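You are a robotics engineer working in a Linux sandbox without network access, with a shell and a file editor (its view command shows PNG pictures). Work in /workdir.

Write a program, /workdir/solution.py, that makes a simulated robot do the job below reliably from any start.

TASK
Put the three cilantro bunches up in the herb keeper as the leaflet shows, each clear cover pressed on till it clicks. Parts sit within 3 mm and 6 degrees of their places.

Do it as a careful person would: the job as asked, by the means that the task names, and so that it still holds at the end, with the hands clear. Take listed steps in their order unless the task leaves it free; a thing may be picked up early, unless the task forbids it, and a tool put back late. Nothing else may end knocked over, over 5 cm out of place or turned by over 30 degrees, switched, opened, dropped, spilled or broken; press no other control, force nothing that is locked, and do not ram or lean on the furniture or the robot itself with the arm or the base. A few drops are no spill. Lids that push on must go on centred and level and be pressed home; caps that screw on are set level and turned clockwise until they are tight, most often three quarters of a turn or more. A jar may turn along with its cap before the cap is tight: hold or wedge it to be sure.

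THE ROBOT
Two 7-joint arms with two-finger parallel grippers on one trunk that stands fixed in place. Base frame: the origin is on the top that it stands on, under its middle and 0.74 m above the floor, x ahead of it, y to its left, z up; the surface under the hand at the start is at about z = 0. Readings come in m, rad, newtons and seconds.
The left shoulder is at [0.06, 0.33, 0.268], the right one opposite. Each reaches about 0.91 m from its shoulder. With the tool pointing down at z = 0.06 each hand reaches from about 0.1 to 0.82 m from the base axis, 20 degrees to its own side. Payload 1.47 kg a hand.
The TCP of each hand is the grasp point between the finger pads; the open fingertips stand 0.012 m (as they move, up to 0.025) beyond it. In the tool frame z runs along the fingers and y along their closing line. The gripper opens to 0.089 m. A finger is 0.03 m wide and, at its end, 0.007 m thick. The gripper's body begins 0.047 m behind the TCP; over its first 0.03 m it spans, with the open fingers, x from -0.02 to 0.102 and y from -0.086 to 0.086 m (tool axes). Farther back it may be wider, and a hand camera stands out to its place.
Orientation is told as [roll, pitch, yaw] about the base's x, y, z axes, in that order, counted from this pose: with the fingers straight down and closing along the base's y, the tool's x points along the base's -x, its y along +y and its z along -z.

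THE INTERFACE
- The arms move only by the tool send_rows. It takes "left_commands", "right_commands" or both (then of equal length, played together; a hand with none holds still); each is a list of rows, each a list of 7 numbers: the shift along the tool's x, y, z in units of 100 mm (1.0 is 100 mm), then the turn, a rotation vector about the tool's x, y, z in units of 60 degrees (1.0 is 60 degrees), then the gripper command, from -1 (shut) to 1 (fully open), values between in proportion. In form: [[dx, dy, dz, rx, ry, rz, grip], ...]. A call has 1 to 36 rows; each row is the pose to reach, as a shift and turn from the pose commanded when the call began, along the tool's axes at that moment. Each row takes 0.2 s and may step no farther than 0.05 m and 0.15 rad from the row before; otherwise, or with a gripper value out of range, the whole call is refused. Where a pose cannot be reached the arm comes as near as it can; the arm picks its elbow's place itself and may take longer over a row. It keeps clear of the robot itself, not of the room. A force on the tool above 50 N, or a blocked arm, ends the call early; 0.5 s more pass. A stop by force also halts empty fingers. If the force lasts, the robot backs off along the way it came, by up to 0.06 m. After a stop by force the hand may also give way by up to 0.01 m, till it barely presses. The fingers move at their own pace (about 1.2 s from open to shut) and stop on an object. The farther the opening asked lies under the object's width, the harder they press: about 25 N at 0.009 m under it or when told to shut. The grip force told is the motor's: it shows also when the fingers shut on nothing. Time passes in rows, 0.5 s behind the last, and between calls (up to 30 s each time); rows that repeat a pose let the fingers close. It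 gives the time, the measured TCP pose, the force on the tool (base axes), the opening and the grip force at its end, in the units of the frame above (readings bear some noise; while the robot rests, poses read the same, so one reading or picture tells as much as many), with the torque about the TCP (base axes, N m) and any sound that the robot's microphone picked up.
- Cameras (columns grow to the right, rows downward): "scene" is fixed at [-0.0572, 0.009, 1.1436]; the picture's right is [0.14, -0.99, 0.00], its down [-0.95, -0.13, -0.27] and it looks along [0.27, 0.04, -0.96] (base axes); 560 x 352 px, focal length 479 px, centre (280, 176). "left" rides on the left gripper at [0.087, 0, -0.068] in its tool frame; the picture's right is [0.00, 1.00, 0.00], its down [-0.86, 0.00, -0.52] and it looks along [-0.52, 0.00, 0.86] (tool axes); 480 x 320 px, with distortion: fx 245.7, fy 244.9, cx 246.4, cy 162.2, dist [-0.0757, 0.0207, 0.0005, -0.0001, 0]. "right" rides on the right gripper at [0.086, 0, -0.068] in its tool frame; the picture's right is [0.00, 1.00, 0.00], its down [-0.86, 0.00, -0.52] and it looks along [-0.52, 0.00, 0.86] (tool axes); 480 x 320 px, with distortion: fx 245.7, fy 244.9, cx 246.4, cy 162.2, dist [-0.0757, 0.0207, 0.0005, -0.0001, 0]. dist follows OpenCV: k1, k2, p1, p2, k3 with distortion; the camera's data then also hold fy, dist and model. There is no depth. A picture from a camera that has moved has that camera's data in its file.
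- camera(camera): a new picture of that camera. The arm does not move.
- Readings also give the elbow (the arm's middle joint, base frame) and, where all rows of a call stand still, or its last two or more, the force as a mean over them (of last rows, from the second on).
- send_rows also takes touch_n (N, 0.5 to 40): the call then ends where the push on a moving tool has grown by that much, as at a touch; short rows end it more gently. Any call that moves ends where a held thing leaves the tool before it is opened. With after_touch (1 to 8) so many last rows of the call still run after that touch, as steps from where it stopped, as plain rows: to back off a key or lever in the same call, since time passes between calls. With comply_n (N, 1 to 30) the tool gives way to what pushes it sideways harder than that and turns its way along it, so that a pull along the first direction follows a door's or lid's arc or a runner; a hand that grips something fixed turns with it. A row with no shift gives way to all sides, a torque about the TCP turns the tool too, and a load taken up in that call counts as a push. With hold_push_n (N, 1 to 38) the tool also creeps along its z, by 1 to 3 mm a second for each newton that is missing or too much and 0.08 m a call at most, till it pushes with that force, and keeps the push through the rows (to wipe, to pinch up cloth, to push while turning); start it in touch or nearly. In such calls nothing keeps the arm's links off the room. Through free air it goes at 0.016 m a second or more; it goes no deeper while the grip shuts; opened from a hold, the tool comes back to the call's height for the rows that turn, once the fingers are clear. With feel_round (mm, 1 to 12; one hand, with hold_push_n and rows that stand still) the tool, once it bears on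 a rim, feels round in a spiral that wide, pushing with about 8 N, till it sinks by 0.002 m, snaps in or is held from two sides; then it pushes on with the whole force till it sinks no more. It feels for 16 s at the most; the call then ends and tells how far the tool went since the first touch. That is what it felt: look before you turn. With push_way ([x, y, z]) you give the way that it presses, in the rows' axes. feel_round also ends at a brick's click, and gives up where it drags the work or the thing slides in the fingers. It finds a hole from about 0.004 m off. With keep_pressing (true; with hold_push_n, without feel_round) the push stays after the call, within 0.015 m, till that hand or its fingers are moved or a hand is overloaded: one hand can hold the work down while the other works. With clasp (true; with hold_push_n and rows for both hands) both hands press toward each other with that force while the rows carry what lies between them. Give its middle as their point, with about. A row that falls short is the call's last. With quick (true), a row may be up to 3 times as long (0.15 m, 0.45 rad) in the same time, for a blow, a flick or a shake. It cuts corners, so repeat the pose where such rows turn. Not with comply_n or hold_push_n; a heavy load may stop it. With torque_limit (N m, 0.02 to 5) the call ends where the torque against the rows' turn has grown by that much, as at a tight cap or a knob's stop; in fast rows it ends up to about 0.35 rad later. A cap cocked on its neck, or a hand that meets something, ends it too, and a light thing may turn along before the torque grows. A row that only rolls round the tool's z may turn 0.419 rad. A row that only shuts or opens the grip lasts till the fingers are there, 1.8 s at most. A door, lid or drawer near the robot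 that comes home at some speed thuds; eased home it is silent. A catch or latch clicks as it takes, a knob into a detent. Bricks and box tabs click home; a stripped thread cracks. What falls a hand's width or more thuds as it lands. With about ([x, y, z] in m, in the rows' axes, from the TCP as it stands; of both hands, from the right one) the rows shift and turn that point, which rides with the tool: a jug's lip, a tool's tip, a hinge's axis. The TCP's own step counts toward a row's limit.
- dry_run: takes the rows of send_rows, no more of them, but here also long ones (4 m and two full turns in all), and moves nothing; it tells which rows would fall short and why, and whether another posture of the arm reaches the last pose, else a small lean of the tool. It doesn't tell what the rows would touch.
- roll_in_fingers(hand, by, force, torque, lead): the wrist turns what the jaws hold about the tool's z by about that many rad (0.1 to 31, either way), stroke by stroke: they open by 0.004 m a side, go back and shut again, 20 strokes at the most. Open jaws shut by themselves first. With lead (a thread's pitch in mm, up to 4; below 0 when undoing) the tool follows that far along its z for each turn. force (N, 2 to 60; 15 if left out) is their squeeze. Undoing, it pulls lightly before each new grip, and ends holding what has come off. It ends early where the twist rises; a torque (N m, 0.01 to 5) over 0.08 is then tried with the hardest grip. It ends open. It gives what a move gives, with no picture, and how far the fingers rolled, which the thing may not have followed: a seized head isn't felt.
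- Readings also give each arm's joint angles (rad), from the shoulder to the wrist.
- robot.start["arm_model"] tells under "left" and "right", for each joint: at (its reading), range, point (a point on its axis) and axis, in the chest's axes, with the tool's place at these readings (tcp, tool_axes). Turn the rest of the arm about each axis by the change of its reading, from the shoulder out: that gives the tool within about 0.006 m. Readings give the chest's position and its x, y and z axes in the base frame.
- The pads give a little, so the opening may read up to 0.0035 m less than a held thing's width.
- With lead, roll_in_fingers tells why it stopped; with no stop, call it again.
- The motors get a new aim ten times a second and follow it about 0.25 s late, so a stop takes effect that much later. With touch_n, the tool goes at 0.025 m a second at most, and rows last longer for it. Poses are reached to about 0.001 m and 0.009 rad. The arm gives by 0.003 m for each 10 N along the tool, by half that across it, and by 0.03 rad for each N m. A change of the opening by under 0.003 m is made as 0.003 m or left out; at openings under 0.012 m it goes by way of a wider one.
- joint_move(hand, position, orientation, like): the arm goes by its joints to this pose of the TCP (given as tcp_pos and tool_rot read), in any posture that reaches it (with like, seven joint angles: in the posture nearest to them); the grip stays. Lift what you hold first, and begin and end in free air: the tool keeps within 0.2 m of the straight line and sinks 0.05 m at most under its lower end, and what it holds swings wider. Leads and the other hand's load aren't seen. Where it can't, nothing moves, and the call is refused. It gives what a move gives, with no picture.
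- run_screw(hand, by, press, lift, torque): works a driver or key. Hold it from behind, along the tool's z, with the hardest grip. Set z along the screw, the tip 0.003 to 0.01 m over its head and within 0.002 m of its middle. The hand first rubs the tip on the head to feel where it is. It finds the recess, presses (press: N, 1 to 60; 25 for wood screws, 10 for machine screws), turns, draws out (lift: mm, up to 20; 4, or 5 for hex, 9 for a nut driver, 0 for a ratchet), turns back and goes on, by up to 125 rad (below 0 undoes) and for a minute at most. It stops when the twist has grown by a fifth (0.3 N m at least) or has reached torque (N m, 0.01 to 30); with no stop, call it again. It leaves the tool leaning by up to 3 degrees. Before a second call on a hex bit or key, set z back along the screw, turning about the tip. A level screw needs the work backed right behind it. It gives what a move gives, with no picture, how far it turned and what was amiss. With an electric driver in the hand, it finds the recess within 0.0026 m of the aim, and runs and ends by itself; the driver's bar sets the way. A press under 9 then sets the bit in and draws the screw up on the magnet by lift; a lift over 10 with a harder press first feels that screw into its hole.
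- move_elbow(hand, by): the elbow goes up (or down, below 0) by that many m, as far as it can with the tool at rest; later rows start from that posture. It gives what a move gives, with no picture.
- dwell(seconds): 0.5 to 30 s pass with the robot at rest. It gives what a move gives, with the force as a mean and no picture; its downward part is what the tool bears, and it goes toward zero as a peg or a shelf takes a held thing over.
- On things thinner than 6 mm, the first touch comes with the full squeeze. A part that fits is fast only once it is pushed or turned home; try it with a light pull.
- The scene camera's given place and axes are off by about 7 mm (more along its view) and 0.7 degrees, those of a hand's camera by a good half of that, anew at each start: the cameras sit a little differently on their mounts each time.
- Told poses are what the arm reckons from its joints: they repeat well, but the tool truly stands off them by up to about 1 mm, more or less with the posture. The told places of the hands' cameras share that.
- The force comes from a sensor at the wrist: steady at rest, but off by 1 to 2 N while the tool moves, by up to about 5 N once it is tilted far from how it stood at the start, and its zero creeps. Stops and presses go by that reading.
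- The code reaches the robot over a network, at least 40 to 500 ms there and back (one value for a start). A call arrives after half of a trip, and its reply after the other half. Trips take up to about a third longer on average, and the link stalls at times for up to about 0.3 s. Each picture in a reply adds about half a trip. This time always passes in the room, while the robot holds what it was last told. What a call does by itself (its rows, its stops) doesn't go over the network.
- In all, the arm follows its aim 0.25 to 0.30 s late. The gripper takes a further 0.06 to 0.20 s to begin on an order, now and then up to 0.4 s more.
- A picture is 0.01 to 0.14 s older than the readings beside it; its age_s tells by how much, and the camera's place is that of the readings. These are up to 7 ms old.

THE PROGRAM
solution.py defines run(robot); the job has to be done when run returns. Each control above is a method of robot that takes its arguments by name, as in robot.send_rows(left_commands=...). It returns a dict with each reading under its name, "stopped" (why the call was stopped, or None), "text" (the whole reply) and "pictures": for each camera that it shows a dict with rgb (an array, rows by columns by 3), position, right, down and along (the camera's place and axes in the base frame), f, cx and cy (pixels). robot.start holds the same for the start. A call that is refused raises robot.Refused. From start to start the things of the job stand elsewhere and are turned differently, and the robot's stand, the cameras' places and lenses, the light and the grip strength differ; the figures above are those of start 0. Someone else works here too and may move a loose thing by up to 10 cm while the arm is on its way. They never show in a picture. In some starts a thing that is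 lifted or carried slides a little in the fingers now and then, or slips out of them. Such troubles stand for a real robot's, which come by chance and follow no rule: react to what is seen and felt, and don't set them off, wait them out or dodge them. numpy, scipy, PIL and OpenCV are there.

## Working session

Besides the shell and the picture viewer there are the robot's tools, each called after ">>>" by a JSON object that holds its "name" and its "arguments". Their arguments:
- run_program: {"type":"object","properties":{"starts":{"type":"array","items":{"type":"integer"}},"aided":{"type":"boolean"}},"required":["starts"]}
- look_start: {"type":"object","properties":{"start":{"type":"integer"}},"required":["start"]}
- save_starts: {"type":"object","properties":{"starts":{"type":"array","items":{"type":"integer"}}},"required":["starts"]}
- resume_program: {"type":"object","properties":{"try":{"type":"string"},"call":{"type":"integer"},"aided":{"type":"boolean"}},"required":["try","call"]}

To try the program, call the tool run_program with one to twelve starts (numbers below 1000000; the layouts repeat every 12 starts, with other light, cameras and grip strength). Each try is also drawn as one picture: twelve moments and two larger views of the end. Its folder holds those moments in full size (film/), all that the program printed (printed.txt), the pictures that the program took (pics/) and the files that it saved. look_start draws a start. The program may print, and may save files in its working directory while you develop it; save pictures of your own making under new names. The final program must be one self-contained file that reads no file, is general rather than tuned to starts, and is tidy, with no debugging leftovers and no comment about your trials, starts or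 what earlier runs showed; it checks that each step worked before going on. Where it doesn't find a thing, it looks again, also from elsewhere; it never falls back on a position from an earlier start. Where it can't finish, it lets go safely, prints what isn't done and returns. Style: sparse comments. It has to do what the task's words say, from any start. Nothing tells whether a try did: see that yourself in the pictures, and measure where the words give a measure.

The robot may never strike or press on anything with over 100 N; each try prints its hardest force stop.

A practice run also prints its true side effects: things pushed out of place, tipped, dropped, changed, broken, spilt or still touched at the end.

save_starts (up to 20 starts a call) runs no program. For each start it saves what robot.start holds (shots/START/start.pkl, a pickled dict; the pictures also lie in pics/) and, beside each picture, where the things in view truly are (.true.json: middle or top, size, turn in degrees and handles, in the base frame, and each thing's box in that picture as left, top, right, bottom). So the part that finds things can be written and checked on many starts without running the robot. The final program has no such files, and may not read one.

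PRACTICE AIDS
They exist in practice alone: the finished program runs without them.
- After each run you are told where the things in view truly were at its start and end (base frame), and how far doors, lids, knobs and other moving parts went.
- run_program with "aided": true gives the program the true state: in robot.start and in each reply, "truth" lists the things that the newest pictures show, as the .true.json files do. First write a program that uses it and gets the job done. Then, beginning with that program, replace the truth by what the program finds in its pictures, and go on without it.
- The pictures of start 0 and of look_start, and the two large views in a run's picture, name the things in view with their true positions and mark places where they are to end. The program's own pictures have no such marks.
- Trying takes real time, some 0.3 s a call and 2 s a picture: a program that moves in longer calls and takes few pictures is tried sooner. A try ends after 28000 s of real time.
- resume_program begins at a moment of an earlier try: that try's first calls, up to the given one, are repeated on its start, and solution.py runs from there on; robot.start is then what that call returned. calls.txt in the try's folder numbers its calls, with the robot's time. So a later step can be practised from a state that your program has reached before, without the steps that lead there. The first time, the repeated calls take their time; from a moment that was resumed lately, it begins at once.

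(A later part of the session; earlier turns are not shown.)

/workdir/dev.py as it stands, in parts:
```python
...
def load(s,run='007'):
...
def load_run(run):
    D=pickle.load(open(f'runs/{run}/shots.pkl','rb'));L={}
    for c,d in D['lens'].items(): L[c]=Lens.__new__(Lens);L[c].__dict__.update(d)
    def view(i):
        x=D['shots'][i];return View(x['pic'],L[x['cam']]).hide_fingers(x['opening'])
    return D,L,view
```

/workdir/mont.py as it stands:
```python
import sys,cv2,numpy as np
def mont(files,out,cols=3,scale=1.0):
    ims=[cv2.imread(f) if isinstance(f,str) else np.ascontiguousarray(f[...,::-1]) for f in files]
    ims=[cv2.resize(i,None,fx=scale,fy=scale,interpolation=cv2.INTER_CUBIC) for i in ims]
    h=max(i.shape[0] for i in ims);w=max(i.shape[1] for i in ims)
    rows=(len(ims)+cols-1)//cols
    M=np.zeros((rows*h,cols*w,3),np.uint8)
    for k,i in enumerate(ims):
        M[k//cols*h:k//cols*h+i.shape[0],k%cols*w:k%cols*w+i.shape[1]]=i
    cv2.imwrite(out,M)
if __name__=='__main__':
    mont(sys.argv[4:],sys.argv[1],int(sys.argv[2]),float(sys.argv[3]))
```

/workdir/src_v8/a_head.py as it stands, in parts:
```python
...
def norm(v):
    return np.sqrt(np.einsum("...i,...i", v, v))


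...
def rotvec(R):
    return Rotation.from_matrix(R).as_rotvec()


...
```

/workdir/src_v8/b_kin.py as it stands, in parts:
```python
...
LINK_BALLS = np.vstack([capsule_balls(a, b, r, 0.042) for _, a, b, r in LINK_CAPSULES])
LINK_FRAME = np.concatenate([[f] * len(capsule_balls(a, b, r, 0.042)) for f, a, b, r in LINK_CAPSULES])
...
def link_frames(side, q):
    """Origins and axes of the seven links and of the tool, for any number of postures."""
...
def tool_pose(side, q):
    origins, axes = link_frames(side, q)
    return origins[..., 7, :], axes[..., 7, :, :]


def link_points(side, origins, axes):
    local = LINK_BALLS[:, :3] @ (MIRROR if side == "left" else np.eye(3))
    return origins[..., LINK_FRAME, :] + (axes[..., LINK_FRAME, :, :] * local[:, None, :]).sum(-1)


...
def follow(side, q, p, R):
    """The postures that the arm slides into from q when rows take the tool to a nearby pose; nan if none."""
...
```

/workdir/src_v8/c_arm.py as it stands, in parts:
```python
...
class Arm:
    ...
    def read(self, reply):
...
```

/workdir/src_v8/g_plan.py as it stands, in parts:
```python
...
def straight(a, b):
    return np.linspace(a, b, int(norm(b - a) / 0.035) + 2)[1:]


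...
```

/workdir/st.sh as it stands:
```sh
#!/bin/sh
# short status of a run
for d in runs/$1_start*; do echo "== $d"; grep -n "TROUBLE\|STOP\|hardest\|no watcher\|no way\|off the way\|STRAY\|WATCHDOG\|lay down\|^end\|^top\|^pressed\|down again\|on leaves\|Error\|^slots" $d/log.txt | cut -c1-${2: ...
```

>>> {"name": "run_program", "arguments": {"starts": [229,230,231,232,233,234,235,236], "aided": true}}

```text
start 229: the program ran to its end; ended at 723 s after 406 calls; force stops 0; side effects: none; picture: runs/033_start229/film.png
truly, at the start (base frame, m): keeper cup middle [0.236, 0.124, 0.039], turned -21.0 degrees; stem holder middle [0.325, 0.099, 0.028], turned 97.0 degrees; cilantro bunch middle [0.3, -0.298, 0.03], turned -90.0 degrees; keeper cup middle [0.26, 0.216, 0.039], turned -93.0 degrees; stem holder middle [0.396, 0.175, 0.028], turned -18.0 degrees; cilantro bunch middle [0.3, -0.373, 0.03], turned -90.0 degrees; keeper cup middle [0.217, 0.319, 0.039], turned 131.0 degrees; stem holder middle [0.414, 0.277, 0.028], turned -21.0 degrees; cilantro bunch middle [0.3, -0.448, 0.03], turned -90.0 degrees; clear cover middle [0.408, -0.287, 0.038], turned 163.0 degrees; clear cover middle [0.45, -0.164, 0.028], turned 89.0 degrees; clear cover middle [0.448, -0.503, 0.037], turned 177.0 degrees; herb keeper leaflet middle [0.603, 0.149, 0.133], turned -82.0 degrees; herb keeper base middle [0.35, -0.074, 0.016], turned -90.0 degrees; cup board middle [0.315, 0.213, 0.005], turned -93.0 degrees; herb board middle [0.353, -0.373, 0.011], turned -90.0 degrees
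truly, at the end (base frame, m): keeper cup middle [0.35, -0.073, 0.043], turned -16.0 degrees; stem holder middle [0.35, 0.011, 0.064], turned 99.0 degrees; cilantro bunch middle [0.348, 0.014, 0.09], turned 27.0 degrees; keeper cup middle [0.354, -0.16, 0.048], turned -101.0 degrees; stem holder middle [0.36, -0.162, 0.068], turned -9.0 degrees; cilantro bunch middle [0.347, -0.071, 0.09], turned 42.0 degrees; keeper cup middle [0.349, 0.011, 0.043], turned 122.0 degrees; stem holder middle [0.35, -0.073, 0.064], turned -18.0 degrees; cilantro bunch middle [0.37, -0.163, 0.092], turned 81.0 degrees; clear cover middle [0.406, -0.286, 0.037], turned 163.0 degrees; clear cover middle [0.45, -0.164, 0.028], turned 89.0 degrees; clear cover middle [0.449, -0.503, 0.037], turned 177.0 degrees; herb board middle [0.353, -0.373, 0.011], turned -90.0 degrees; cup board middle [0.315, 0.213, 0.005], turned -93.0 degrees
EXC numpy.exceptions.AxisError: axis 1 is out of bounds for array of dimension 1

start 230: the program ran to its end; ended at 1071 s after 559 calls; force stops 0; side effects: none; picture: runs/033_start230/film.png
truly, at the start (base frame, m): keeper cup middle [0.227, 0.188, 0.039], turned -113.0 degrees; stem holder middle [0.21, 0.425, 0.024], turned 175.0 degrees; cilantro bunch middle [0.245, -0.26, 0.03], turned -93.0 degrees; keeper cup middle [0.21, 0.276, 0.039], turned -90.0 degrees; stem holder middle [0.289, 0.314, 0.028], turned -16.0 degrees; cilantro bunch middle [0.242, -0.335, 0.03], turned -93.0 degrees; keeper cup middle [0.42, 0.394, 0.026], turned 87.0 degrees; stem holder middle [0.296, 0.387, 0.028], turned -172.0 degrees; cilantro bunch middle [0.239, -0.41, 0.03], turned -93.0 degrees; clear cover middle [0.413, -0.12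, 0.028], turned 47.0 degrees; clear cover middle [0.428, -0.314, 0.038], turned 169.0 degrees; clear cover middle [0.422, -0.418, 0.038], turned 62.0 degrees; herb keeper leaflet middle [0.536, 0.225, 0.133], turned -96.0 degrees; herb keeper base middle [0.3, -0.024, 0.016], turned -90.0 degrees; cup board middle [0.265, 0.276, 0.005], turned -90.0 degrees; glass lid middle [0.33, 0.78, 0.2], turned -86.0 degrees
truly, at the end (base frame, m): keeper cup middle [0.3, -0.11, 0.043], turned 137.0 degrees; stem holder middle [0.3, 0.061, 0.064], turned -80.0 degrees; cilantro bunch middle [0.301, -0.022, 0.09], turned 90.0 degrees; keeper cup middle [0.301, -0.023, 0.043], turned -131.0 degrees; stem holder middle [0.301, -0.109, 0.064], turned -40.0 degrees; cilantro bunch middle [0.302, -0.11, 0.09], turned -2.0 degrees; keeper cup middle [0.3, 0.062, 0.043], turned -19.0 degrees; stem holder middle [0.301, -0.023, 0.064], turned 148.0 degrees; cilantro bunch middle [0.299, 0.061, 0.09], turned 40.0 degrees; clear cover middle [0.3, -0.11, 0.118], turned -90.0 degrees; clear cover middle [0.301, -0.023, 0.118], turned 1.0 degrees; clear cover middle [0.3, 0.062, 0.118], turned 91.0 degrees; herb board middle [0.295, -0.337, 0.011], turned -93.0 degrees; cup board middle [0.265, 0.276, 0.005], turned -90.0 degrees; herb keeper leaflet middle [0.536, 0.225, 0.133], turned -96.0 degrees
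truly, parts that move: second right island unit drawer slides from 0 (shut) to 475 (open) mm: 0 at the start, 0 to 0 on the way, 0 at the end; top right island unit drawer slides from 0 (shut) to 475 (open) mm: 0 at the start, 0 to 0 on the way, 0 at the end
Done: all three covers clicked.

start 231: the program ran to its end; ended at 1038 s after 480 calls; force stops 0; side effects: none; picture: runs/033_start231/film.png
truly, at the start (base frame, m): keeper cup middle [0.211, 0.153, 0.039], turned 24.0 degrees; stem holder middle [0.338, 0.185, 0.028], turned -122.0 degrees; cilantro bunch middle [0.292, -0.289, 0.03], turned -90.0 degrees; keeper cup middle [0.248, 0.253, 0.039], turned -76.0 degrees; stem holder middle [0.414, 0.255, 0.028], turned -92.0 degrees; cilantro bunch middle [0.292, -0.364, 0.03], turned -90.0 degrees; keeper cup middle [0.27, 0.33, 0.039], turned -94.0 degrees; stem holder middle [0.428, 0.321, 0.028], turned -3.0 degrees; cilantro bunch middle [0.292, -0.439, 0.03], turned -90.0 degrees; clear cover middle [0.25, -0.175, 0.028], turned 46.0 degrees; clear cover middle [0.445, -0.231, 0.037], turned 145.0 degrees; clear cover middle [0.42, -0.462, 0.038], turned -54.0 degrees; herb keeper base middle [0.35, -0.074, 0.016], turned -90.0 degrees; glass lid middle [0.38, 0.73, 0.2], turned -86.0 degrees; herb keeper leaflet middle [0.619, 0.103, 0.133], turned -84.0 degrees; cup board middle [0.319, 0.237, 0.005], turned -94.0 degrees
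truly, at the end (base frame, m): keeper cup middle [0.351, -0.159, 0.043], turned 38.0 degrees; stem holder middle [0.351, -0.16, 0.064], turned -107.0 degrees; cilantro bunch middle [0.352, -0.072, 0.09], turned 49.0 degrees; keeper cup middle [0.35, 0.012, 0.043], turned -157.0 degrees; stem holder middle [0.351, -0.074, 0.064], turned -101.0 degrees; cilantro bunch middle [0.352, -0.16, 0.09], turned 46.0 degrees; keeper cup middle [0.351, -0.074, 0.043], turned 166.0 degrees; stem holder middle [0.35, 0.012, 0.064], turned -15.0 degrees; cilantro bunch middle [0.349, 0.012, 0.09], turned 45.0 degrees; clear cover middle [0.351, -0.159, 0.118], turned -93.0 degrees; clear cover middle [0.35, 0.012, 0.118], turned 171.0 degrees; clear cover middle [0.351, -0.074, 0.118], turned -49.0 degrees; herb board middle [0.345, -0.364, 0.011], turned -90.0 degrees; cup board middle [0.319, 0.237, 0.005], turned -94.0 degrees
Done: all three covers clicked.

start 232: the program ran to its end; ended at 951 s after 471 calls; force stops 0; side effects: none; picture: runs/033_start232/film.png
truly, at the start (base frame, m): keeper cup middle [0.193, 0.099, 0.035], turned -99.0 degrees; stem holder middle [0.413, 0.129, 0.028], turned 25.0 degrees; cilantro bunch middle [0.285, -0.311, 0.03], turned -85.0 degrees; keeper cup middle [0.26, 0.226, 0.039], turned -90.0 degrees; stem holder middle [0.339, 0.329, 0.028], turned -13.0 degrees; cilantro bunch middle [0.291, -0.386, 0.03], turned -85.0 degrees; keeper cup middle [0.227, 0.312, 0.039], turned 134.0 degrees; stem holder middle [0.436, 0.336, 0.023], turned 54.0 degrees; cilantro bunch middle [0.298, -0.46, 0.03], turned -85.0 degrees; clear cover middle [0.413, -0.286, 0.038], turned 57.0 degrees; clear cover middle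 [0.47, -0.366, 0.038], turned -166.0 degrees; clear cover middle [0.485, -0.48, 0.038], turned -43.0 degrees; herb keeper base middle [0.35, -0.074, 0.016], turned -90.0 degrees; herb keeper leaflet middle [0.584, 0.059, 0.133], turned -91.0 degrees; cup board middle [0.315, 0.226, 0.005], turned -90.0 degrees; herb board middle [0.344, -0.381, 0.011], turned -85.0 degrees
truly, at the end (base frame, m): keeper cup middle [0.35, -0.073, 0.043], turned -102.0 degrees; stem holder middle [0.35, -0.158, 0.064], turned 26.0 degrees; cilantro bunch middle [0.349, -0.074, 0.09], turned 36.0 degrees; keeper cup middle [0.35, -0.159, 0.043], turned -90.0 degrees; stem holder middle [0.351, -0.073, 0.064], turned -24.0 degrees; cilantro bunch middle [0.349, -0.158, 0.09], turned 24.0 degrees; keeper cup middle [0.35, 0.012, 0.043], turned 124.0 degrees; stem holder middle [0.351, 0.012, 0.064], turned 29.0 degrees; cilantro bunch middle [0.35, 0.013, 0.09], turned 29.0 degrees; clear cover middle [0.35, -0.073, 0.118], turned 52.0 degrees; clear cover middle [0.35, 0.012, 0.118], turned 141.0 degrees; clear cover middle [0.35, -0.159, 0.118], turned -71.0 degrees; herb board middle [0.344, -0.381, 0.011], turned -85.0 degrees; cup board middle [0.315, 0.226, 0.005], turned -90.0 degrees
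Done: all three covers clicked.

start 233: the program ran to its end; ended at 991 s after 497 calls; force stops 0; side effects: none; picture: runs/033_start233/film.png
truly, at the start (base frame, m): keeper cup middle [0.231, 0.113, 0.039], turned 112.0 degrees; stem holder middle [0.313, 0.107, 0.028], turned -21.0 degrees; cilantro bunch middle [0.242, -0.289, 0.03], turned -90.0 degrees; keeper cup middle [0.19, 0.233, 0.039], turned 111.0 degrees; stem holder middle [0.289, 0.25, 0.028], turned 82.0 degrees; cilantro bunch middle [0.242, -0.364, 0.03], turned -90.0 degrees; keeper cup middle [0.224, 0.349, 0.039], turned 42.0 degrees; stem holder middle [0.363, 0.256, 0.028], turned -91.0 degrees; cilantro bunch middle [0.242, -0.439, 0.03], turned -90.0 degrees; clear cover middle [0.2, -0.191, 0.033], turned 149.0 degrees; clear cover middle [0.416, -0.17, 0.028], turned -62.0 degrees; clear cover middle [0.382, -0.509, 0.035], turned -134.0 degrees; herb keeper leaflet middle [0.542, 0.205, 0.133], turned -83.0 degrees; herb keeper base middle [0.3, -0.074, 0.016], turned -90.0 degrees; glass lid middle [0.33, 0.73, 0.2], turned -86.0 degrees; ladle middle [0.575, 0.67, 0.204], turned 94.0 degrees
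truly, at the end (base frame, m): keeper cup middle [0.3, -0.158, 0.043], turned 109.0 degrees; stem holder middle [0.301, -0.158, 0.064], turned -20.0 degrees; cilantro bunch middle [0.299, -0.158, 0.09], turned 40.0 degrees; keeper cup middle [0.301, 0.011, 0.043], turned -167.0 degrees; stem holder middle [0.301, 0.01, 0.064], turned 35.0 degrees; cilantro bunch middle [0.299, -0.073, 0.09], turned 24.0 degrees; keeper cup middle [0.3, -0.073, 0.043], turned 56.0 degrees; stem holder middle [0.3, -0.073, 0.064], turned -96.0 degrees; cilantro bunch middle [0.301, 0.01, 0.09], turned 65.0 degrees; clear cover middle [0.3, -0.158, 0.118], turned 33.0 degrees; clear cover middle [0.301, 0.011, 0.118], turned -40.0 degrees; clear cover middle [0.3, -0.073, 0.118], turned -11.0 degrees; herb board middle [0.295, -0.364, 0.011], turned -90.0 degrees; cup board middle [0.268, 0.228, 0.005], turned -87.0 degrees
Done: all three covers clicked.

start 234: the program ran to its end; ended at 1462 s after 605 calls; force stops 0; side effects: none; picture: runs/033_start234/film.png
truly, at the start (base frame, m): keeper cup middle [0.307, 0.216, 0.039], turned 57.0 degrees; stem holder middle [0.338, 0.139, 0.028], turned -3.0 degrees; cilantro bunch middle [0.296, -0.321, 0.03], turned -92.0 degrees; keeper cup middle [0.156, 0.215, 0.026], turned 99.0 degrees; stem holder middle [0.416, 0.105, 0.028], turned 79.0 degrees; cilantro bunch middle [0.293, -0.396, 0.03], turned -92.0 degrees; stem holder middle [0.395, 0.308, 0.028], turned 35.0 degrees; cilantro bunch middle [0.29, -0.47, 0.03], turned -92.0 degrees; clear cover middle [0.458, -0.285, 0.038], turned -169.0 degrees; clear cover middle [0.48, -0.41, 0.038], turned 173.0 degrees; clear cover middle [0.416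, -0.479, 0.038], turned 39.0 degrees; herb keeper leaflet middle [0.584, 0.059, 0.133], turned -95.0 degrees; herb keeper base middle [0.35, -0.074, 0.016], turned -90.0 degrees; cup board middle [0.315, 0.226, 0.005], turned -90.0 degrees; glass lid middle [0.38, 0.73, 0.2], turned -86.0 degrees
truly, at the end (base frame, m): keeper cup middle [0.351, -0.158, 0.043], turned 57.0 degrees; stem holder middle [0.35, 0.011, 0.064], turned -3.0 degrees; cilantro bunch middle [0.352, 0.012, 0.09], turned 27.0 degrees; keeper cup middle [0.35, 0.012, 0.043], turned -144.0 degrees; stem holder middle [0.351, -0.074, 0.064], turned 76.0 degrees; cilantro bunch middle [0.351, -0.158, 0.09], turned 118.0 degrees; keeper cup middle [0.35, -0.073, 0.043], turned 127.0 degrees; stem holder middle [0.351, -0.158, 0.064], turned 43.0 degrees; cilantro bunch middle [0.35, -0.073, 0.09], turned 41.0 degrees; clear cover middle [0.351, -0.158, 0.118], turned -19.0 degrees; clear cover middle [0.35, 0.012, 0.118], turned -160.0 degrees; clear cover middle [0.35, -0.073, 0.118], turned -169.0 degrees; herb board middle [0.346, -0.398, 0.011], turned -92.0 degrees; cup board middle [0.315, 0.226, 0.005], turned -90.0 degrees
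truly, parts that move: top right island unit drawer slides from 0 (shut) to 475 (open) mm: 0 at the start, 0 to 0 on the way, 0 at the end; second right island unit drawer slides from 0 (shut) to 475 (open) mm: 0 at the start, 0 to 0 on the way, 0 at the end
Done: all three covers clicked.

start 235: the program ran to its end; ended at 886 s after 462 calls; force stops 0; side effects: none; picture: runs/033_start235/film.png
truly, at the start (base frame, m): keeper cup middle [0.408, 0.253, 0.039], turned 0.0 degrees; stem holder middle [0.335, 0.146, 0.028], turned -123.0 degrees; cilantro bunch middle [0.301, -0.281, 0.03], turned -98.0 degrees; keeper cup middle [0.26, 0.226, 0.039], turned -90.0 degrees; stem holder middle [0.329, 0.279, 0.028], turned -178.0 degrees; cilantro bunch middle [0.291, -0.355, 0.03], turned -98.0 degrees; keeper cup middle [0.193, 0.321, 0.035], turned -99.0 degrees; stem holder middle [0.345, 0.396, 0.022], turned -166.0 degrees; cilantro bunch middle [0.281, -0.43, 0.03], turned -98.0 degrees; clear cover middle [0.483, -0.216, 0.028], turned 158.0 degrees; clear cover middle [0.447, -0.377, 0.066], turned -98.0 degrees; clear cover middle [0.435, -0.466, 0.066], turned -98.0 degrees; herb keeper base middle [0.35, -0.074, 0.016], turned -90.0 degrees; cup board middle [0.315, 0.226, 0.005], turned -90.0 degrees; herb keeper leaflet middle [0.62, 0.149, 0.133], turned -99.0 degrees; glass lid middle [0.38, 0.73, 0.2], turned -86.0 degrees
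truly, at the end (base frame, m): keeper cup middle [0.35, -0.158, 0.043], turned 1.0 degrees; stem holder middle [0.35, -0.158, 0.064], turned -113.0 degrees; cilantro bunch middle [0.35, -0.073, 0.09], turned 64.0 degrees; keeper cup middle [0.348, -0.073, 0.043], turned -96.0 degrees; stem holder middle [0.349, -0.073, 0.064], turned -176.0 degrees; cilantro bunch middle [0.347, 0.013, 0.09], turned 31.0 degrees; keeper cup middle [0.347, 0.012, 0.043], turned -35.0 degrees; stem holder middle [0.347, 0.011, 0.064], turned -119.0 degrees; cilantro bunch middle [0.349, -0.157, 0.09], turned 16.0 degrees; clear cover middle [0.35, -0.158, 0.118], turned -51.0 degrees; clear cover middle [0.348, -0.073, 0.118], turned -90.0 degrees; clear cover middle [0.347, 0.012, 0.118], turned -90.0 degrees; herb board middle [0.344, -0.363, 0.011], turned -98.0 degrees; cup board middle [0.315, 0.226, 0.005], turned -90.0 degrees
truly, parts that move: top right island unit drawer slides from 0 (shut) to 475 (open) mm: 0 at the start, 0 to 0 on the way, 0 at the end
Done: all three covers clicked.

start 236: the program ran to its end; ended at 1010 s after 459 calls; force stops 0; side effects: none; picture: runs/033_start236/film.png
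truly, at the start (base frame, m): keeper cup middle [0.24, 0.03, 0.026], turned 177.0 degrees; stem holder middle [0.36, 0.105, 0.028], turned 98.0 degrees; cilantro bunch middle [0.292, -0.289, 0.03], turned -90.0 degrees; keeper cup middle [0.222, 0.238, 0.039], turned 63.0 degrees; stem holder middle [0.385, 0.212, 0.028], turned -14.0 degrees; cilantro bunch middle [0.292, -0.364, 0.03], turned -90.0 degrees; keeper cup middle [0.266, 0.422, 0.026], turned -41.0 degrees; stem holder middle [0.427, 0.357, 0.024], turned 91.0 degrees; cilantro bunch middle [0.292, -0.439, 0.03], turned -90.0 degrees; clear cover middle [0.496, -0.14, 0.028], turned 52.0 degrees; clear cover middle [0.432, -0.352, 0.038], turned 166.0 degrees; clear cover middle [0.45, -0.454, 0.066], turned -90.0 degrees; glass lid middle [0.38, 0.73, 0.2], turned -86.0 degrees; herb keeper base middle [0.35, -0.074, 0.016], turned -90.0 degrees; herb keeper leaflet middle [0.601, 0.198, 0.133], turned -78.0 degrees; ladle middle [0.625, 0.67, 0.204], turned 94.0 degrees
truly, at the end (base frame, m): keeper cup middle [0.35, -0.074, 0.043], turned -157.0 degrees; stem holder middle [0.351, -0.074, 0.064], turned 98.0 degrees; cilantro bunch middle [0.352, -0.158, 0.09], turned 45.0 degrees; keeper cup middle [0.35, -0.158, 0.043], turned 56.0 degrees; stem holder middle [0.351, -0.158, 0.064], turned -15.0 degrees; cilantro bunch middle [0.352, -0.073, 0.09], turned 37.0 degrees; keeper cup middle [0.35, 0.011, 0.043], turned 153.0 degrees; stem holder middle [0.35, 0.011, 0.064], turned -156.0 degrees; cilantro bunch middle [0.349, 0.011, 0.09], turned 40.0 degrees; clear cover middle [0.35, -0.074, 0.118], turned 107.0 degrees; clear cover middle [0.35, -0.158, 0.118], turned 80.0 degrees; clear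 cover middle [0.35, 0.011, 0.118], turned -78.0 degrees; herb board middle [0.345, -0.364, 0.011], turned -90.0 degrees; cup board middle [0.309, 0.222, 0.005], turned -93.0 degrees
truly, parts that move: top right island unit drawer slides from 0 (shut) to 475 (open) mm: 0 at the start, 0 to 0 on the way, 0 at the end
Done: all three covers clicked.
```

```bash
cd /workdir; ./st.sh 033 170 | grep -v "it sank and bears"; tail -42 runs/033_start229/log.txt | grep -v "^way\|^travel" | cut -c1-220
```

```text
== runs/033_start229
210:TROUBLE the stem holder could not be gripped [0.3256, 0.0995, 0.0285]
499:TROUBLE the bunch is not in its place [0.3494, -0.1582, 0.08]
526:top stem holder [0.2, 0.2, 7.1]
528:pressed [0.9, 0.0, 5.7]
529:slots [3, 3, 1]
721:numpy.exceptions.AxisError: axis 1 is out of bounds for array of dimension 1
723:end cpu 101.7212 MB 309 t 722.5
== runs/033_start230
107:  STRAY [2.0, 0.5, -1.5, 2.1, -0.2, 1.4, 2.1] [1.2, 1.4, -2.7, 2.0, 0.6, 2.4, 2.3] [1.7, 1.1, -2.7, 2.1, 0.5, 2.1, 2.7]
108:off the way right 1
137:down again [-0.3726, 0.8771, 0.1115] [0.3, 0.0, 0.6]
215:lay down [0.3, 0.198, 0.038] [1.0, 0.0, 0.0]
348:TROUBLE the stem holder could not be gripped [0.2099, 0.4261, 0.0239]
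374:  STOP call 258 joint_move stopped (left hand): the held thing left the tool; the commanded pose is now the measured one [0.271, -0.476, 0.115, 2.628, 0.098, 1.042, 0
375:TROUBLE the stem holder slipped out of the fingers [0.3407, 0.2084, 0.1586]
629:  STOP call 433 send_rows stopped in row 9 (right hand): the held thing left the tool; the commanded pose is now the measured one [-0.035, -0.817, -0.005, 2.135, -0.0
630:TROUBLE the cover slipped out of the fingers [0.3745, -0.3959, 0.1375]
795:slots [4, 4, 4]
798:end cpu 117.0742 MB 316 t 1070.7
== runs/033_start231
283:down again [-1.0, 2.8, -2.2] [-0.8, -2.7, 7.2]
582:  STOP call 412 send_rows stopped in row 7 (right hand): the held thing left the tool; the commanded pose is now the measured one [-0.188, -0.82, 0.065, 2.136, 0.049,
583:TROUBLE the cover slipped out of the fingers [0.3787, -0.4927, 0.1118]
651:down again [0.7, 4.9, 2.8] [-2.5, -1.6, 1.4]
655:  STOP call 469 send_rows stopped in row 9 (right hand): the arm was blocked (forearm on something outside); the commanded pose is now the measured one [-0.45, 0.401,
672:slots [4, 4, 4]
675:end cpu 85.3939 MB 307 t 1038.3
== runs/033_start232
294:down again [1.4, -0.9, -2.7] [-0.1, -0.4, 0.4]
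317:lay down [0.58, -0.33, 0.0035] [0.0, 0.0, 1.0]
557:top cover [0.4278, 0.453, 0.7249]
561:pressed [2.3, 2.2, -0.4]
652:down again [-0.4, 3.8, 0.6] [-1.1, -0.6, 2.6]
672:slots [4, 4, 4]
675:end cpu 93.9105 MB 308 t 950.6
== runs/033_start233
21:  STRAY [1.4, -0.2, -0.5, 2.3, -0.1, 1.0, -1.0] [1.8, -0.0, -0.8, 2.3, 0.0, 0.7, -1.9] [1.6, -0.0, -0.6, 2.3, 0.0, 0.7, -1.9]
272:TROUBLE the stem holder could not be gripped [0.2893, 0.2507, 0.0283]
311:down again [-1.2, 0.9, -4.2] [4.9, -3.6, 5.3]
488:  STOP call 334 send_rows stopped in row 9 (right hand): the arm was blocked; the commanded pose is now the measured one [0.641, 0.689, 0.129, 1.189, 0.408, 1.656, 1.
537:  STOP call 370 send_rows stopped in row 6 (right hand): the held thing left the tool; the commanded pose is now the measured one [0.199, -0.829, -0.117, 2.136, -0.08
538:TROUBLE the cover slipped out of the fingers [0.3909, -0.1229, 0.0919]
583:  STRAY [-0.2, 0.1, 0.3, 2.1, 0.8, 1.6, -1.7] [-0.4, -0.0, 0.6, 2.0, 0.8, 1.6, -0.8] [-0.1, -0.0, 0.3, 2.0, 0.8, 1.6, -0.8]
600:down again [2.9, -4.0, 1.5] [0.3, 0.3, 1.9]
606:no way right 1
693:slots [4, 4, 4]
696:end cpu 93.3199 MB 310 t 990.6
== runs/033_start234
173:lay down [0.28, 0.267, 0.038] [1.0, 0.0, 0.0]
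201:  STOP call 134 send_rows stopped in row 7 (left hand): the held thing left the tool; the commanded pose is now the measured one [1.794, -0.761, -1.557, 2.374, -0.44,
202:TROUBLE the cup slipped out of the fingers [0.2774, 0.2695, 0.1071]
286:lay down [0.2, -0.173, 0.029] [0.0, 0.0, 1.0]
315:no way right 1
495:lay down [0.58, -0.373, 0.0035] [0.0, 0.0, 1.0]
534:  STRAY [0.7, 0.2, -0.8, 2.2, 0.9, 1.6, 1.3] [0.2, -0.0, -0.0, 2.2, 1.2, 1.5, 0.9] [0.5, -0.0, -0.3, 2.2, 1.2, 1.5, 0.9]
552:TROUBLE the bunch is not in its place [0.3495, 0.0115, 0.08]
573:slots [2, 2, 2]
716:no way left 1
882:top cover [0.4, -0.1, 1.4]
886:pressed [2.1, 1.1, 0.0]
901:slots [4, 4, 4]
904:end cpu 165.7617 MB 336 t 1461.8
== runs/033_start235
219:down again [-0.2, -3.4, -2.5] [-0.6, 2.0, 5.5]
335:lay down [0.32, 0.19, 0.0334] [1.0, 0.0, 0.0]
613:down again [5.1, 0.4, 1.7] [-2.7, -0.2, 2.0]
674:slots [4, 4, 4]
677:end cpu 94.7898 MB 307 t 886.1
== runs/033_start236
208:lay down [0.2, 0.01, 0.028] [1.0, 0.0, 0.0]
233:  STOP call 153 send_rows stopped in row 7 (left hand): the held thing left the tool; the commanded pose is now the measured one [0.569, 0.37, 0.164, 2.1, 0.545, 1.47
234:TROUBLE the cup slipped out of the fingers [0.197, 0.01, 0.0997]
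570:down again [5.1, -1.6, 1.5] [-0.9, 0.2, 0.5]
675:slots [4, 4, 4]
678:end cpu 85.7364 MB 307 t 1010.0
loose co(448,-216,27|90|0.72) co(421,-236,37|90|0.70) co(443,-556,35|89|0.70) cpu 101
Traceback (most recent call last):
  File "solution.py", line 2225, in run
    try: _run(Spy(robot))
         ~~~~^^^^^^^^^^^^
  File "solution.py", line 2144, in run
    job.work()
    ~~~~~~~~^^
  File "solution.py", line 2123, in work
    self.put_all_up()
    ~~~~~~~~~~~~~~~^^
  File "solution.py", line 2118, in put_all_up
    self.attempt(self.bring, kind)
    ~~~~~~~~~~~~^^^^^^^^^^^^^^^^^^
  File "solution.py", line 2107, in attempt
    return step(*arguments)
  File "solution.py", line 2101, in recover
    self.search(near)
    ~~~~~~~~~~~^^^^^^
  File "solution.py", line 1788, in search
    self.scene.update(self.look_around(spot))
    ~~~~~~~~~~~~~~~~~^^^^^^^^^^^^^^^^^^^^^^^^
  File "solution.py", line 1581, in update
    self.loose += find_parts(kind, views, (0.0, self.edges[1]), (0.88, self.edges[0] + 0.01),
                  ~~~~~~~~~~^^^^^^^^^^^^^^^^^^^^^^^^^^^^^^^^^^^^^^^^^^^^^^^^^^^^^^^^^^^^^^^^^
  File "solution.py", line 1243, in find_parts
    places, scores = probe(views, low, high, 0.004, [pattern for _, _, pattern in rests])
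                     ~~~~~^^^^^^^^^^^^^^^^^^^^^^^^^^^^^^^^^^^^^^^^^^^^^^^^^^^^^^^^^^^^^^^
  File "solution.py", line 744, in probe
    layers[channel, k] = plans.prod(1).sum(0) / (plans[:, 1].sum(0) + 0.4)
                         ~~~~~~~~~~^^^
numpy.exceptions.AxisError: axis 1 is out of bounds for array of dimension 1

end cpu 101.7212 MB 309 t 722.5
```

```bash
cd /workdir; f='^way\|^travel\|^loose\|^confirm\|base from'; sed -n 470,530p runs/033_start229/log.txt | grep -v "$f" | cut -c1-210; echo; sed -n 526,553p runs/033_start234/log.txt | grep -v "$f" | cut -c1-210
```

```text
  pic 91 call 301
  snap 9
take right bunch [0.2895, -0.4479, 0.0291] [1.0, 0.0033, -0.0034] grip [0.0097, 0.0, 0.0103] [0.9659, 0.0, -0.2588] costs 0.4583 0.9022 R [-0.2621, -0.0009, -0.965] [0.965, 0.0032, -0.2621]
  pic 92 call 306
   TRUE before bunch [0.3, -0.448, 0.03] tilt 90 est-true [-0.6, 0.3, -0.4] 89.5
at part [0.51, -0.013, 0.2743] [0.2, 0.0, 0.1]
shut 0.0112 4.6 [0.2, 0.0, 0.1]
lifted 0.0112 4.6 [0.5, 0.4, -0.4]
put 2 2.0161 [-0.8365, 0.483, -0.2588] [-0.2241, 0.1294, 0.9659]
watcher [0.417, 0.8047, 0.4226] 0.23 across 0.999 sight 0.0181 behind 0.0882
  pic 93 call 316
  pic 94 call 317
stems 13.2483 -4.0 0.0 0.0
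hold [-0.4082, 0.2393, -0.5916] 4.0
   TRUE held bunch [0.349, -0.158, 0.199] tilt 3 est-true [-0.5, 0.6, -0.6] 4.0
down [-0.3267, -0.2908, -0.0899] [0.8, -0.3, 0.2]
  pic 95 call 322
  pic 96 call 323
lean [0.0877, -0.072, 0.9935] 0.1257 -0.0803
TROUBLE the bunch is not in its place [0.3494, -0.1582, 0.08]
  pic 97 call 328
  pic 98 call 330
  pic 99 call 332
identify bunch [0.411, -0.225, 0.01] [-0.8206, 0.5715, -0.0038] 2 0.1889 met 0.1369 0.0 1.0
identify bunch [0.3698, -0.2227, 0.0119] [-0.9627, 0.2706, -0.0084] 3 0.2432 met 0.1953 0.1133 1.0
identify bunch [0.2131, -0.0549, 0.0099] [0.0212, -0.9998, 0.0006] 2 0.2251 met 0.2623 0.0 1.0
identify bunch [0.499, -0.2329, 0.016] [0.9762, -0.2164, -0.0152] 2 0.227 met 0.2434 0.0 1.0
identify bunch [0.3439, 0.064, 0.0312] [-0.2456, 0.9684, -0.0438] 3 0.1531 met 0.1204 0.0 1.0
lean [-0.0609, 0.1055, 0.9925] 0.8274 0.0688
lean [-0.0934, 0.0783, 0.9925] 0.8269 0.0052
lean [0.0812, -0.0738, 0.994] 0.1276 -0.0494
   TRUE put stem holder [0.359, -0.163, 0.067] tilt 13 est-true [-8.8, 3.5, -1.9] 2.9
seated stem holder 0.3541 0.1124 [0.0008, -0.0013, 0.0011] [0.0019, 0.0504, 0.9987]
top stem holder [0.2, 0.2, 7.1]
push 10 {} [0.3503, -0.1582, 0.1121] [-4.3, -1.9, 10.3] 
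pressed [0.9, 0.0, 5.7]
slots [3, 3, 1]

  pic 96 call 347
   TRUE before bunch [0.293, -0.396, 0.03] tilt 90 est-true [-0.6, 0.6, -0.8] 90.0
at part [0.1925, -0.1871, 0.1791] [0.1, 0.1, 0.8]
shut 0.0113 6.5 [0.3, -0.1, 1.0]
lifted 0.0113 6.7 [0.4, 0.0, 0.2]
  STRAY [0.7, 0.2, -0.8, 2.2, 0.9, 1.6, 1.3] [0.2, -0.0, -0.0, 2.2, 1.2, 1.5, 0.9] [0.5, -0.0, -0.3, 2.2, 1.2, 1.5, 0.9]
put 0 1.7278 [-0.4532, 0.7849, -0.4226] [0.2113, -0.366, -0.9063]
watcher [0.7744, 0.4709, 0.4226] 0.23 across 0.9998 sight 0.0189 behind 1.0
  pic 97 call 358
  pic 98 call 359
stems 11.6369 4.0 -0.002 0.0
hold [-0.0, 0.0, -1.8] 3.9999
   TRUE held bunch [0.35, 0.01, 0.198] tilt 2 est-true [-0.9, 2.4, -1.2] 3.9
down [-0.1549, 0.7484, -0.3649] [-0.3, 0.0, 0.6]
  MOVED call 363 send_rows cilantro bunch [0.455, -0.112, 0.02] 90
  NOTE call 363 heard: thud
  pic 99 call 364
  pic 100 call 365
lean [0.0018, -0.0037, 1.0] -0.0019 -0.006
TROUBLE the bunch is not in its place [0.3495, 0.0115, 0.08]
```

```bash
cd /workdir; f='^way\|^travel\|^loose\|^confirm\|base from'; sed -n 636,658p runs/033_start231/log.txt | grep -v "$f" | cut -c1-330; echo; sed -n 468,492p runs/033_start233/log.txt | grep -v "$f" | cut -c1-300; grep -h "^room" runs/033_start23[13]/log.txt
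```

```text
put 2 0.5441 [-0.4532, 0.7849, -0.4226] [0.2113, -0.366, -0.9063]
watcher [0.7744, 0.4709, 0.4226] 0.23 across 0.9997 sight 0.0201 behind 0.0808
  pic 122 call 458
  pic 123 call 459
held fits 0.5265 0.5261 [-0.0017, -0.0072, -0.0016] 0.3043
hold [2.0, -4.1, 0.7] 3.6778
   TRUE held cover [0.349, -0.157, 0.263] tilt 5 est-true [1.2, -1.8, 0.3] 3.5
lean [-0.0827, 0.0871, 0.9928] 0.714 -0.0054
   TRUE leaning bunch [0.348, -0.155, 0.09] tilt 7 est-true [-1.4, 0.5, -0.3] 6.9
down [0.1, 0.2, 8.3] [0.0, 0.9, -2.7]
push 8 {'feel_round': 5} [0.3543, -0.1597, 0.1233] [-4.3, -3.5, 5.5] the right tool went since the first touch: [0.0, 0.0053, 0.0002]
down again [0.7, 4.9, 2.8] [-2.5, -1.6, 1.4]
push 13 {} [0.3548, -0.1603, 0.1222] [-3.5, -4.7, 12.2] 
  NOTE call 467 heard: snap
push 20 {} [0.3548, -0.1606, 0.1216] [-4.4, -6.3, 18.9] heard: snap
  STOP call 469 send_rows stopped in row 9 (right hand): the arm was blocked (forearm on something outside); the commanded pose is now the measured one [-0.45, 0.401, 1.0, 1.95, 0.775, 1.124, -0.698] [-1.098, 0.546, 0.92, 2.122, 0.476, 1.522, 0.735]

  pic 89 call 319
   TRUE before bunch [0.242, -0.289, 0.03] tilt 90 est-true [-1.4, 1.2, -0.5] 91.6
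at part [-0.3499, 0.1175, 0.1] [0.8, 0.5, -0.6]
shut 0.0111 10.5 [0.9, 0.1, -0.5]
lifted 0.0111 9.9 [0.3, 0.3, -0.8]
put 2 1.6878 [-0.4532, 0.7849, -0.4226] [0.2113, -0.366, -0.9063]
watcher [0.7744, 0.4709, 0.4226] 0.23 across 0.9996 sight 0.0193 behind 0.0803
  pic 90 call 329
  pic 91 call 330
stems 11.4558 4.0 0.002 -0.004
hold [-2.1, 3.7, 1.0] 3.9944
   TRUE held bunch [0.298, -0.155, 0.2] tilt 3 est-true [-0.9, 1.8, -0.4] 3.9
down [0.2268, 0.5938, 0.433] [0.4, 0.9, -0.5]
  STOP call 334 send_rows stopped in row 9 (right hand): the arm was blocked; the commanded pose is now the measured one [0.641, 0.689, 0.129, 1.189, 0.408, 1.656, 1.686] [-1.185, 0.415, 0.913, 2.276, 0.497, 1.522, 0.616]
  pic 92 call 335
  pic 93 call 336
lean [-0.0427, 0.1122, 0.9928] 0.7032 0.0879
room [0.6204, 0.1004, 0.0985] 0.6914 [0.443, -0.59]
room [0.6239, 0.105, 0.108] 0.4326 [0.446, -0.59]
room [0.5458, 0.2084, 0.1277] 0.4087 [0.455, -0.593]
room [0.5466, 0.2054, 0.1176] 0.388 [0.446, -0.59]
```

```bash
cd /workdir; cat > t1.py <<'E'
exec(open('dev.py').read())
def info(tag,q):
    o,a=link_frames('right',q);P=link_points('right',o,a);y=P[:,1]-LINK_BALLS[:,3]
    print(tag,np.round(q,2),'tcp',o[7].round(3),'elb',o[3].round(3),'ymin %.3f'%y.min(),LINK_FRAME[y.argmin()],P[y.argmin()].round(3));return o[7],a[7]
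for run,i,q in (('033_start231',122,[-1.098, 0.546, 0.92, 2.122, 0.476, 1.522, 0.735]),('033_start233',90,[-1.185, 0.415, 0.913, 2.276, 0.497, 1.522, 0.616])):
    D,L,view=load_run(run);q0=D['shots'][i]['q']['right'];p0,R0=info('hover',q0);p,R=info('stop',np.array(q))
    low=p0.copy();low[2]=.19 if i==122 else .105
    a=follow('right',q0,low,R0);info('pred low',a);b=follow('right',a,p,R);info('pred stop',b)
    print(D['snaps'][0]['edges'])
    print([ (round(r[4]),r[2].round(2)) for r in D['js'] if r[0]=='right' and np.abs(r[3]-q0).max()<.01])
# all hover->after pairs
rows=[]
for f in sorted(glob.glob('runs/03[123]_start*/shots.pkl')):
    S=pickle.load(open(f,'rb'))['shots']
    for a,b in zip(S,S[2:]):
        if a['cam']==b['cam'] and 4<b['call']-a['call']<14:
            s=a['cam'];o='left' if s=='right' else 'right'
            if np.abs(a['q'][o]-b['q'][o]).max()<.01 and a['openings'][s]<b['openings'][s]-.005:
                q0,q1=a['q'][s],b['q'][s];p,R=tool_pose(s,q1);pr=follow(s,q0,p,R)
                if np.isfinite(pr).all():
                    e=link_frames(s,q1)[0][3]-link_frames(s,pr)[0][3];rows.append([s=='right',*e,link_frames(s,pr)[0][3][2],link_frames(s,pr)[0][3][1],R[2,2]])
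rows=np.array(rows);r=rows[rows[:,0]==1];print(len(r));print(np.percentile(r[:,1:4],[0,5,50,95,100],0));print(r[np.argsort(r[:,2])[:12],1:])
E
timeout 300 python3 t1.py
```

```text
hover [-1.46 -0.27  1.27  2.26  0.96  1.94  0.6 ] tcp [ 0.354 -0.165  0.267] elb [ 0.103 -0.262  0.555] ymin -0.434 5 [ 0.383 -0.391  0.399]
stop [-1.1   0.55  0.92  2.12  0.48  1.52  0.74] tcp [ 0.401 -0.243  0.162] elb [ 0.179 -0.471  0.502] ymin -0.600 3 [ 0.268 -0.553  0.464]
pred low [-2.01 -0.22  1.9   2.33  0.95  1.74  0.48] tcp [ 0.354 -0.165  0.19 ] elb [ 0.139 -0.279  0.55 ] ymin -0.429 5 [ 0.385 -0.386  0.332]
pred stop [-2.5  -0.63  2.11  2.03  0.98  2.08  0.22] tcp [ 0.401 -0.243  0.162] elb [ 0.243 -0.249  0.488] ymin -0.503 5 [ 0.53  -0.46   0.255]
(np.float64(0.44600000000000006), np.float64(-0.5900000000000002))
[(967, array([-1.51, -0.32,  1.31,  2.25,  0.99,  1.98,  0.57]))]
hover [-1.43 -0.22  1.3   2.49  0.93  1.74  0.43] tcp [ 0.307 -0.17   0.186] elb [ 0.103 -0.273  0.557] ymin -0.431 5 [ 0.338 -0.388  0.331]
stop [-1.18  0.42  0.91  2.28  0.5   1.52  0.62] tcp [ 0.356 -0.257  0.151] elb [ 0.154 -0.451  0.523] ymin -0.587 3 [ 0.237 -0.54   0.485]
pred low [-1.22  0.39  1.14  2.56  0.63  1.18  0.58] tcp [ 0.307 -0.17   0.105] elb [ 0.15  -0.437  0.531] ymin -0.547 2 [ 0.144 -0.497  0.508]
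pred stop [-1.28  0.47  1.01  2.28  0.45  1.49  0.66] tcp [ 0.356 -0.257  0.151] elb [ 0.148 -0.468  0.517] ymin -0.601 3 [ 0.231 -0.554  0.473]
(np.float64(0.44600000000000006), np.float64(-0.5900000000000002))
[(635, array([-1.5 , -0.28,  1.35,  2.48,  0.95,  1.78,  0.41]))]
91
[[-0.1182 -0.1453 -0.0624]
 [-0.0038 -0.0166 -0.006 ]
 [ 0.     -0.0007  0.0001]
 [ 0.0196  0.0527  0.0165]
 [ 0.1289  0.2246  0.0459]]
[[ 0.0576 -0.1453  0.04    0.4884 -0.2529 -0.8846]
 [-0.0133 -0.1125 -0.0001  0.5386 -0.261  -0.9796]
 [ 0.0568 -0.056   0.0459  0.4871 -0.27   -0.7123]
 [ 0.0048 -0.0256 -0.0036  0.5509 -0.3714 -0.9682]
 [ 0.0003 -0.0222  0.0145  0.5078 -0.1576 -0.9648]
 [ 0.0024 -0.0109  0.0004  0.5413 -0.2907 -0.8389]
 [-0.0061 -0.0099  0.0001  0.5623 -0.2994 -0.8259]
 [-0.001  -0.0098  0.0001  0.5565 -0.314  -0.9171]
 [-0.0003 -0.0051  0.0018  0.4909 -0.2563 -0.2296]
 [-0.001  -0.0051  0.0027  0.5155 -0.181  -0.9676]
 [-0.0009 -0.0047  0.0002  0.4181 -0.3702 -0.2293]
 [-0.0014 -0.0045  0.0026  0.467  -0.2818 -0.3891]]
```

```bash
cd /workdir; cat > t1.py <<'E'
exec(open('dev.py').read())
rows=[]
for f in sorted(glob.glob('runs/029_start*/shots.pkl')+glob.glob('runs/03[123]_start*/shots.pkl')):
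    S=pickle.load(open(f,'rb'))['shots']
    for a,b in zip(S,S[2:]):
        if a['cam']==b['cam'] and 4<b['call']-a['call']<14:
            s=a['cam'];o='left' if s=='right' else 'right'
            if np.abs(a['q'][o]-b['q'][o]).max()<.01 and a['openings'][s]<b['openings'][s]-.005:
                q0,q1=a['q'][s],b['q'][s];p,R=tool_pose(s,q1);p0,R0=tool_pose(s,q0)
                if norm(rotvec(R.T@R0))>.2: continue
                h=norm(R[:2,2])
                t=norm((p-p0)[:2])/h if h>.2 else .08
                low=p+t*R[:,2];Q=[q0]
                for x in np.vstack([straight(p0,low),straight(low,p)]): Q.append(follow(s,Q[-1],x,R))
                Q=np.array(Q)
                if np.isfinite(Q).all():
                    e=link_frames(s,q1)[0][3]-link_frames(s,Q[-1])[0][3];k=np.abs(Q[:,1]).argmin()
                    rows.append([s=='right',norm(e),e[1],Q[k,1],np.sin(Q[k,0]),np.sin(Q[k,2]),np.abs(Q[-1]-q0).max(),np.abs(np.diff(Q,axis=0)).max(),link_frames(s,q1)[0][3][1]])
rows=np.array(rows);print(len(rows));print('right |e| ey q2 sinq1 sinq3 dq step elby');print(rows[np.argsort(-rows[:,1])[:22]].round(2))
haz=(np.abs(rows[:,3])<.3)&(np.abs(rows[:,4])>.6);print(haz.sum(),np.percentile(rows[haz,1],[50,90,100]),np.percentile(rows[~haz,1],[50,90,99,100]))
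E
timeout 300 python3 t1.py
```

```text
285
right |e| ey q2 sinq1 sinq3 dq step elby
[[ 0.    0.16 -0.03  0.1   0.53 -1.    2.32  0.82  0.27]
 [ 1.    0.04  0.03 -0.22 -0.99  0.96  0.74  0.57 -0.45]
 [ 1.    0.03  0.03 -0.19 -0.95  0.97  1.    0.35 -0.25]
 [ 0.    0.02 -0.02 -0.62  0.92 -0.99  0.46  0.11  0.45]
 [ 1.    0.02 -0.02 -0.56  0.47 -0.58  0.79  0.2  -0.43]
 [ 0.    0.02 -0.01 -0.15 -0.74  1.    0.31  0.32  0.26]
 [ 0.    0.02 -0.01 -0.42 -0.98  0.39  0.06  0.07  0.16]
 [ 0.    0.02 -0.01 -0.43 -0.99  0.42  0.06  0.06  0.16]
 [ 0.    0.02 -0.01 -0.42 -0.99  0.41  0.05  0.07  0.16]
 [ 1.    0.02 -0.01 -0.43  0.48 -0.61  0.59  0.15 -0.42]
 [ 0.    0.02 -0.   -0.05 -0.82  0.91  0.73  0.43  0.42]
 [ 0.    0.01  0.01  0.37 -0.79  0.96  0.77  0.33  0.46]
 [ 0.    0.01 -0.    0.78  0.01  0.95  0.09  0.08  0.26]
 [ 1.    0.01  0.01 -0.28 -0.95  1.    0.63  0.33 -0.24]
 [ 0.    0.01  0.01  0.01  0.89 -0.31  0.58  0.1   0.4 ]
 [ 0.    0.01 -0.01 -0.53 -1.    0.77  0.12  0.07  0.13]
 [ 0.    0.01 -0.01  0.05  0.88 -0.94  0.12  0.19  0.31]
 [ 0.    0.01 -0.   -0.29 -0.97  0.73  0.23  0.13  0.17]
 [ 0.    0.01 -0.   -0.35 -0.37  0.99  0.19  0.22  0.27]
 [ 0.    0.01 -0.01 -0.04  0.85 -0.68  0.52  0.18  0.4 ]
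 [ 0.    0.01 -0.01 -0.05  0.85 -0.67  0.53  0.18  0.4 ]
 [ 0.    0.01  0.01  0.47  1.   -0.59  0.03  0.07  0.17]]
80 [0.0015 0.01   0.0355] [0.0013 0.0067 0.0229 0.1562]
```

```bash
cd /workdir; f='^way\|^travel\|^loose\|^confirm\|base from\|  pic'; for x in 229:210 230:348 233:272; do s=${x%:*}; n=${x#*:}; sed -n "$((n-10)),${n}p" runs/033_start$s/log.txt | grep -v "$f" | grep -v snap | cut -c1-170; echo; done; sed -n 538,562p runs/033_start232/log.txt | grep -v "$f" | cut -c1-200;  sed -n 868,887p runs/033_start234/log.txt | grep -v "$f" | cut -c1-200
```

```text
take left stem holder [0.3256, 0.0995, 0.0285] [-0.0051, -0.0054, 1.0] grip [0.0034, 0.0, 0.0186] [-0.2588, 0.0, -0.9659] costs 0.048 0.2981 R [0.0499, 0.2601, -0.9643] [
   TRUE before stem holder [0.325, 0.099, 0.028] tilt 0 est-true [0.8, 0.5, 0.5] 0.5
  MOVED call 134 send_rows stem holder [0.301, 0.176, 0.028] 0
at part [-0.1237, -0.1265, 0.513] [0.5, -0.1, -0.2]
shut 0.0381 0.0 [0.5, -0.3, 0.0]
TROUBLE the stem holder could not be gripped [0.3256, 0.0995, 0.0285]

take left stem holder [0.2099, 0.4261, 0.0239] [0.0118, 0.3846, 0.923] grip [0.0065, 0.0, 0.0173] [-0.5, 0.0, -0.866] costs 0.1919 0.9874 R [-0.3316, 0.022, -0.9432] [0.5
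   TRUE before stem holder [0.21, 0.425, 0.024] tilt 22 est-true [-0.2, 0.9, -0.5] 22.4
  MOVED call 230 send_rows stem holder [0.296, 0.461, 0.018] 0
at part [-0.1536, 0.0995, -0.0444] [0.7, 0.9, 0.0]
shut 0.0381 0.0 [0.6, 1.0, 0.0]
TROUBLE the stem holder could not be gripped [0.2099, 0.4261, 0.0239]

take left stem holder [0.2893, 0.2507, 0.0283] [-0.0045, -0.0028, 1.0] grip [0.0, 0.0, 0.019] [0.0, 0.0, -1.0] costs 0.0 0.1975 R [0.0045, 0.0028, -1.0] [-0.342, 0.9397, 
   TRUE before stem holder [0.289, 0.25, 0.028] tilt 0 est-true [0.1, 0.8, 0.3] 0.0
  MOVED call 170 send_rows stem holder [0.273, 0.326, 0.028] 0
at part [0.0039, -0.1607, 0.0106] [0.6, -0.2, -0.3]
shut 0.038 0.1 [0.5, -0.2, -0.2]
TROUBLE the stem holder could not be gripped [0.2893, 0.2507, 0.0283]

put 0 0.4506 [0.0, 0.0, -1.0] [-0.5, 0.866, 0.0]
watcher [0.6186, 0.6624, 0.4226] 0.23 across 0.956 sight 0.0529 behind 0.0366
held fits 0.395 0.3946 [-0.008, 0.0173, 0.0405] 0.2979
hold [0.1, -0.2, 1.1] 0.1224
   TRUE held cover [0.351, 0.011, 0.265] tilt 1 est-true [-0.6, 0.4, -0.9] 0.1
lean [-0.0209, 0.1197, 0.9926] 0.6917 -0.0099
   TRUE leaning bunch [0.35, 0.015, 0.09] tilt 6 est-true [-1.1, 1.1, -0.3] 7.0
down [0.1, 0.4, 1.3] [-0.8, -0.4, 1.3]
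push 13 {} [0.351, 0.0128, 0.1597] [-2.1, -2.3, 12.1] 
push 20 {} [0.3513, 0.0137, 0.159] [-3.9, -3.4, 19.6] 
top cover [0.4278, 0.453, 0.7249]
push 13 {} [0.3515, 0.0132, 0.1989] [-1.8, -2.3, 12.9] 
  NOTE call 375 heard: snap
push 22 {} [0.352, 0.0138, 0.1979] [-2.3, -4.2, 21.4] heard: snap
pressed [2.3, 2.2, -0.4]
held fits 0.5833 0.5833 [0.0, 0.0, 0.0] 0.3852
hold [0.1929, -0.1732, -0.4337] 0.0249
   TRUE held cover [0.35, -0.159, 0.263] tilt 1 est-true [-0.2, 0.4, 0.2] 0.1
lean [-0.0164, 0.1196, 0.9927] 0.6923 0.0092
   TRUE leaning bunch [0.348, -0.157, 0.09] tilt 6 est-true [1.1, 2.9, -0.3] 6.9
  MOVED call 581 send_rows keeper cup [0.35, -0.158, 0.043] 0
down [0.1336, 0.1196, 0.7594] [0.5, 0.1, 2.3]
push 13 {} [0.3537, -0.1606, 0.1404] [0.3, -0.2, 11.1] 
push 20 {} [0.3543, -0.1603, 0.1401] [-0.1, -0.4, 17.4] 
top cover [0.4, -0.1, 1.4]
push 13 {} [0.3518, -0.1573, 0.1996] [-1.2, -1.2, 14.1] 
  NOTE call 593 heard: snap
push 22 {} [0.3518, -0.1574, 0.1983] [-2.6, -2.7, 21.7] heard: snap
pressed [2.1, 1.1, 0.0]
```

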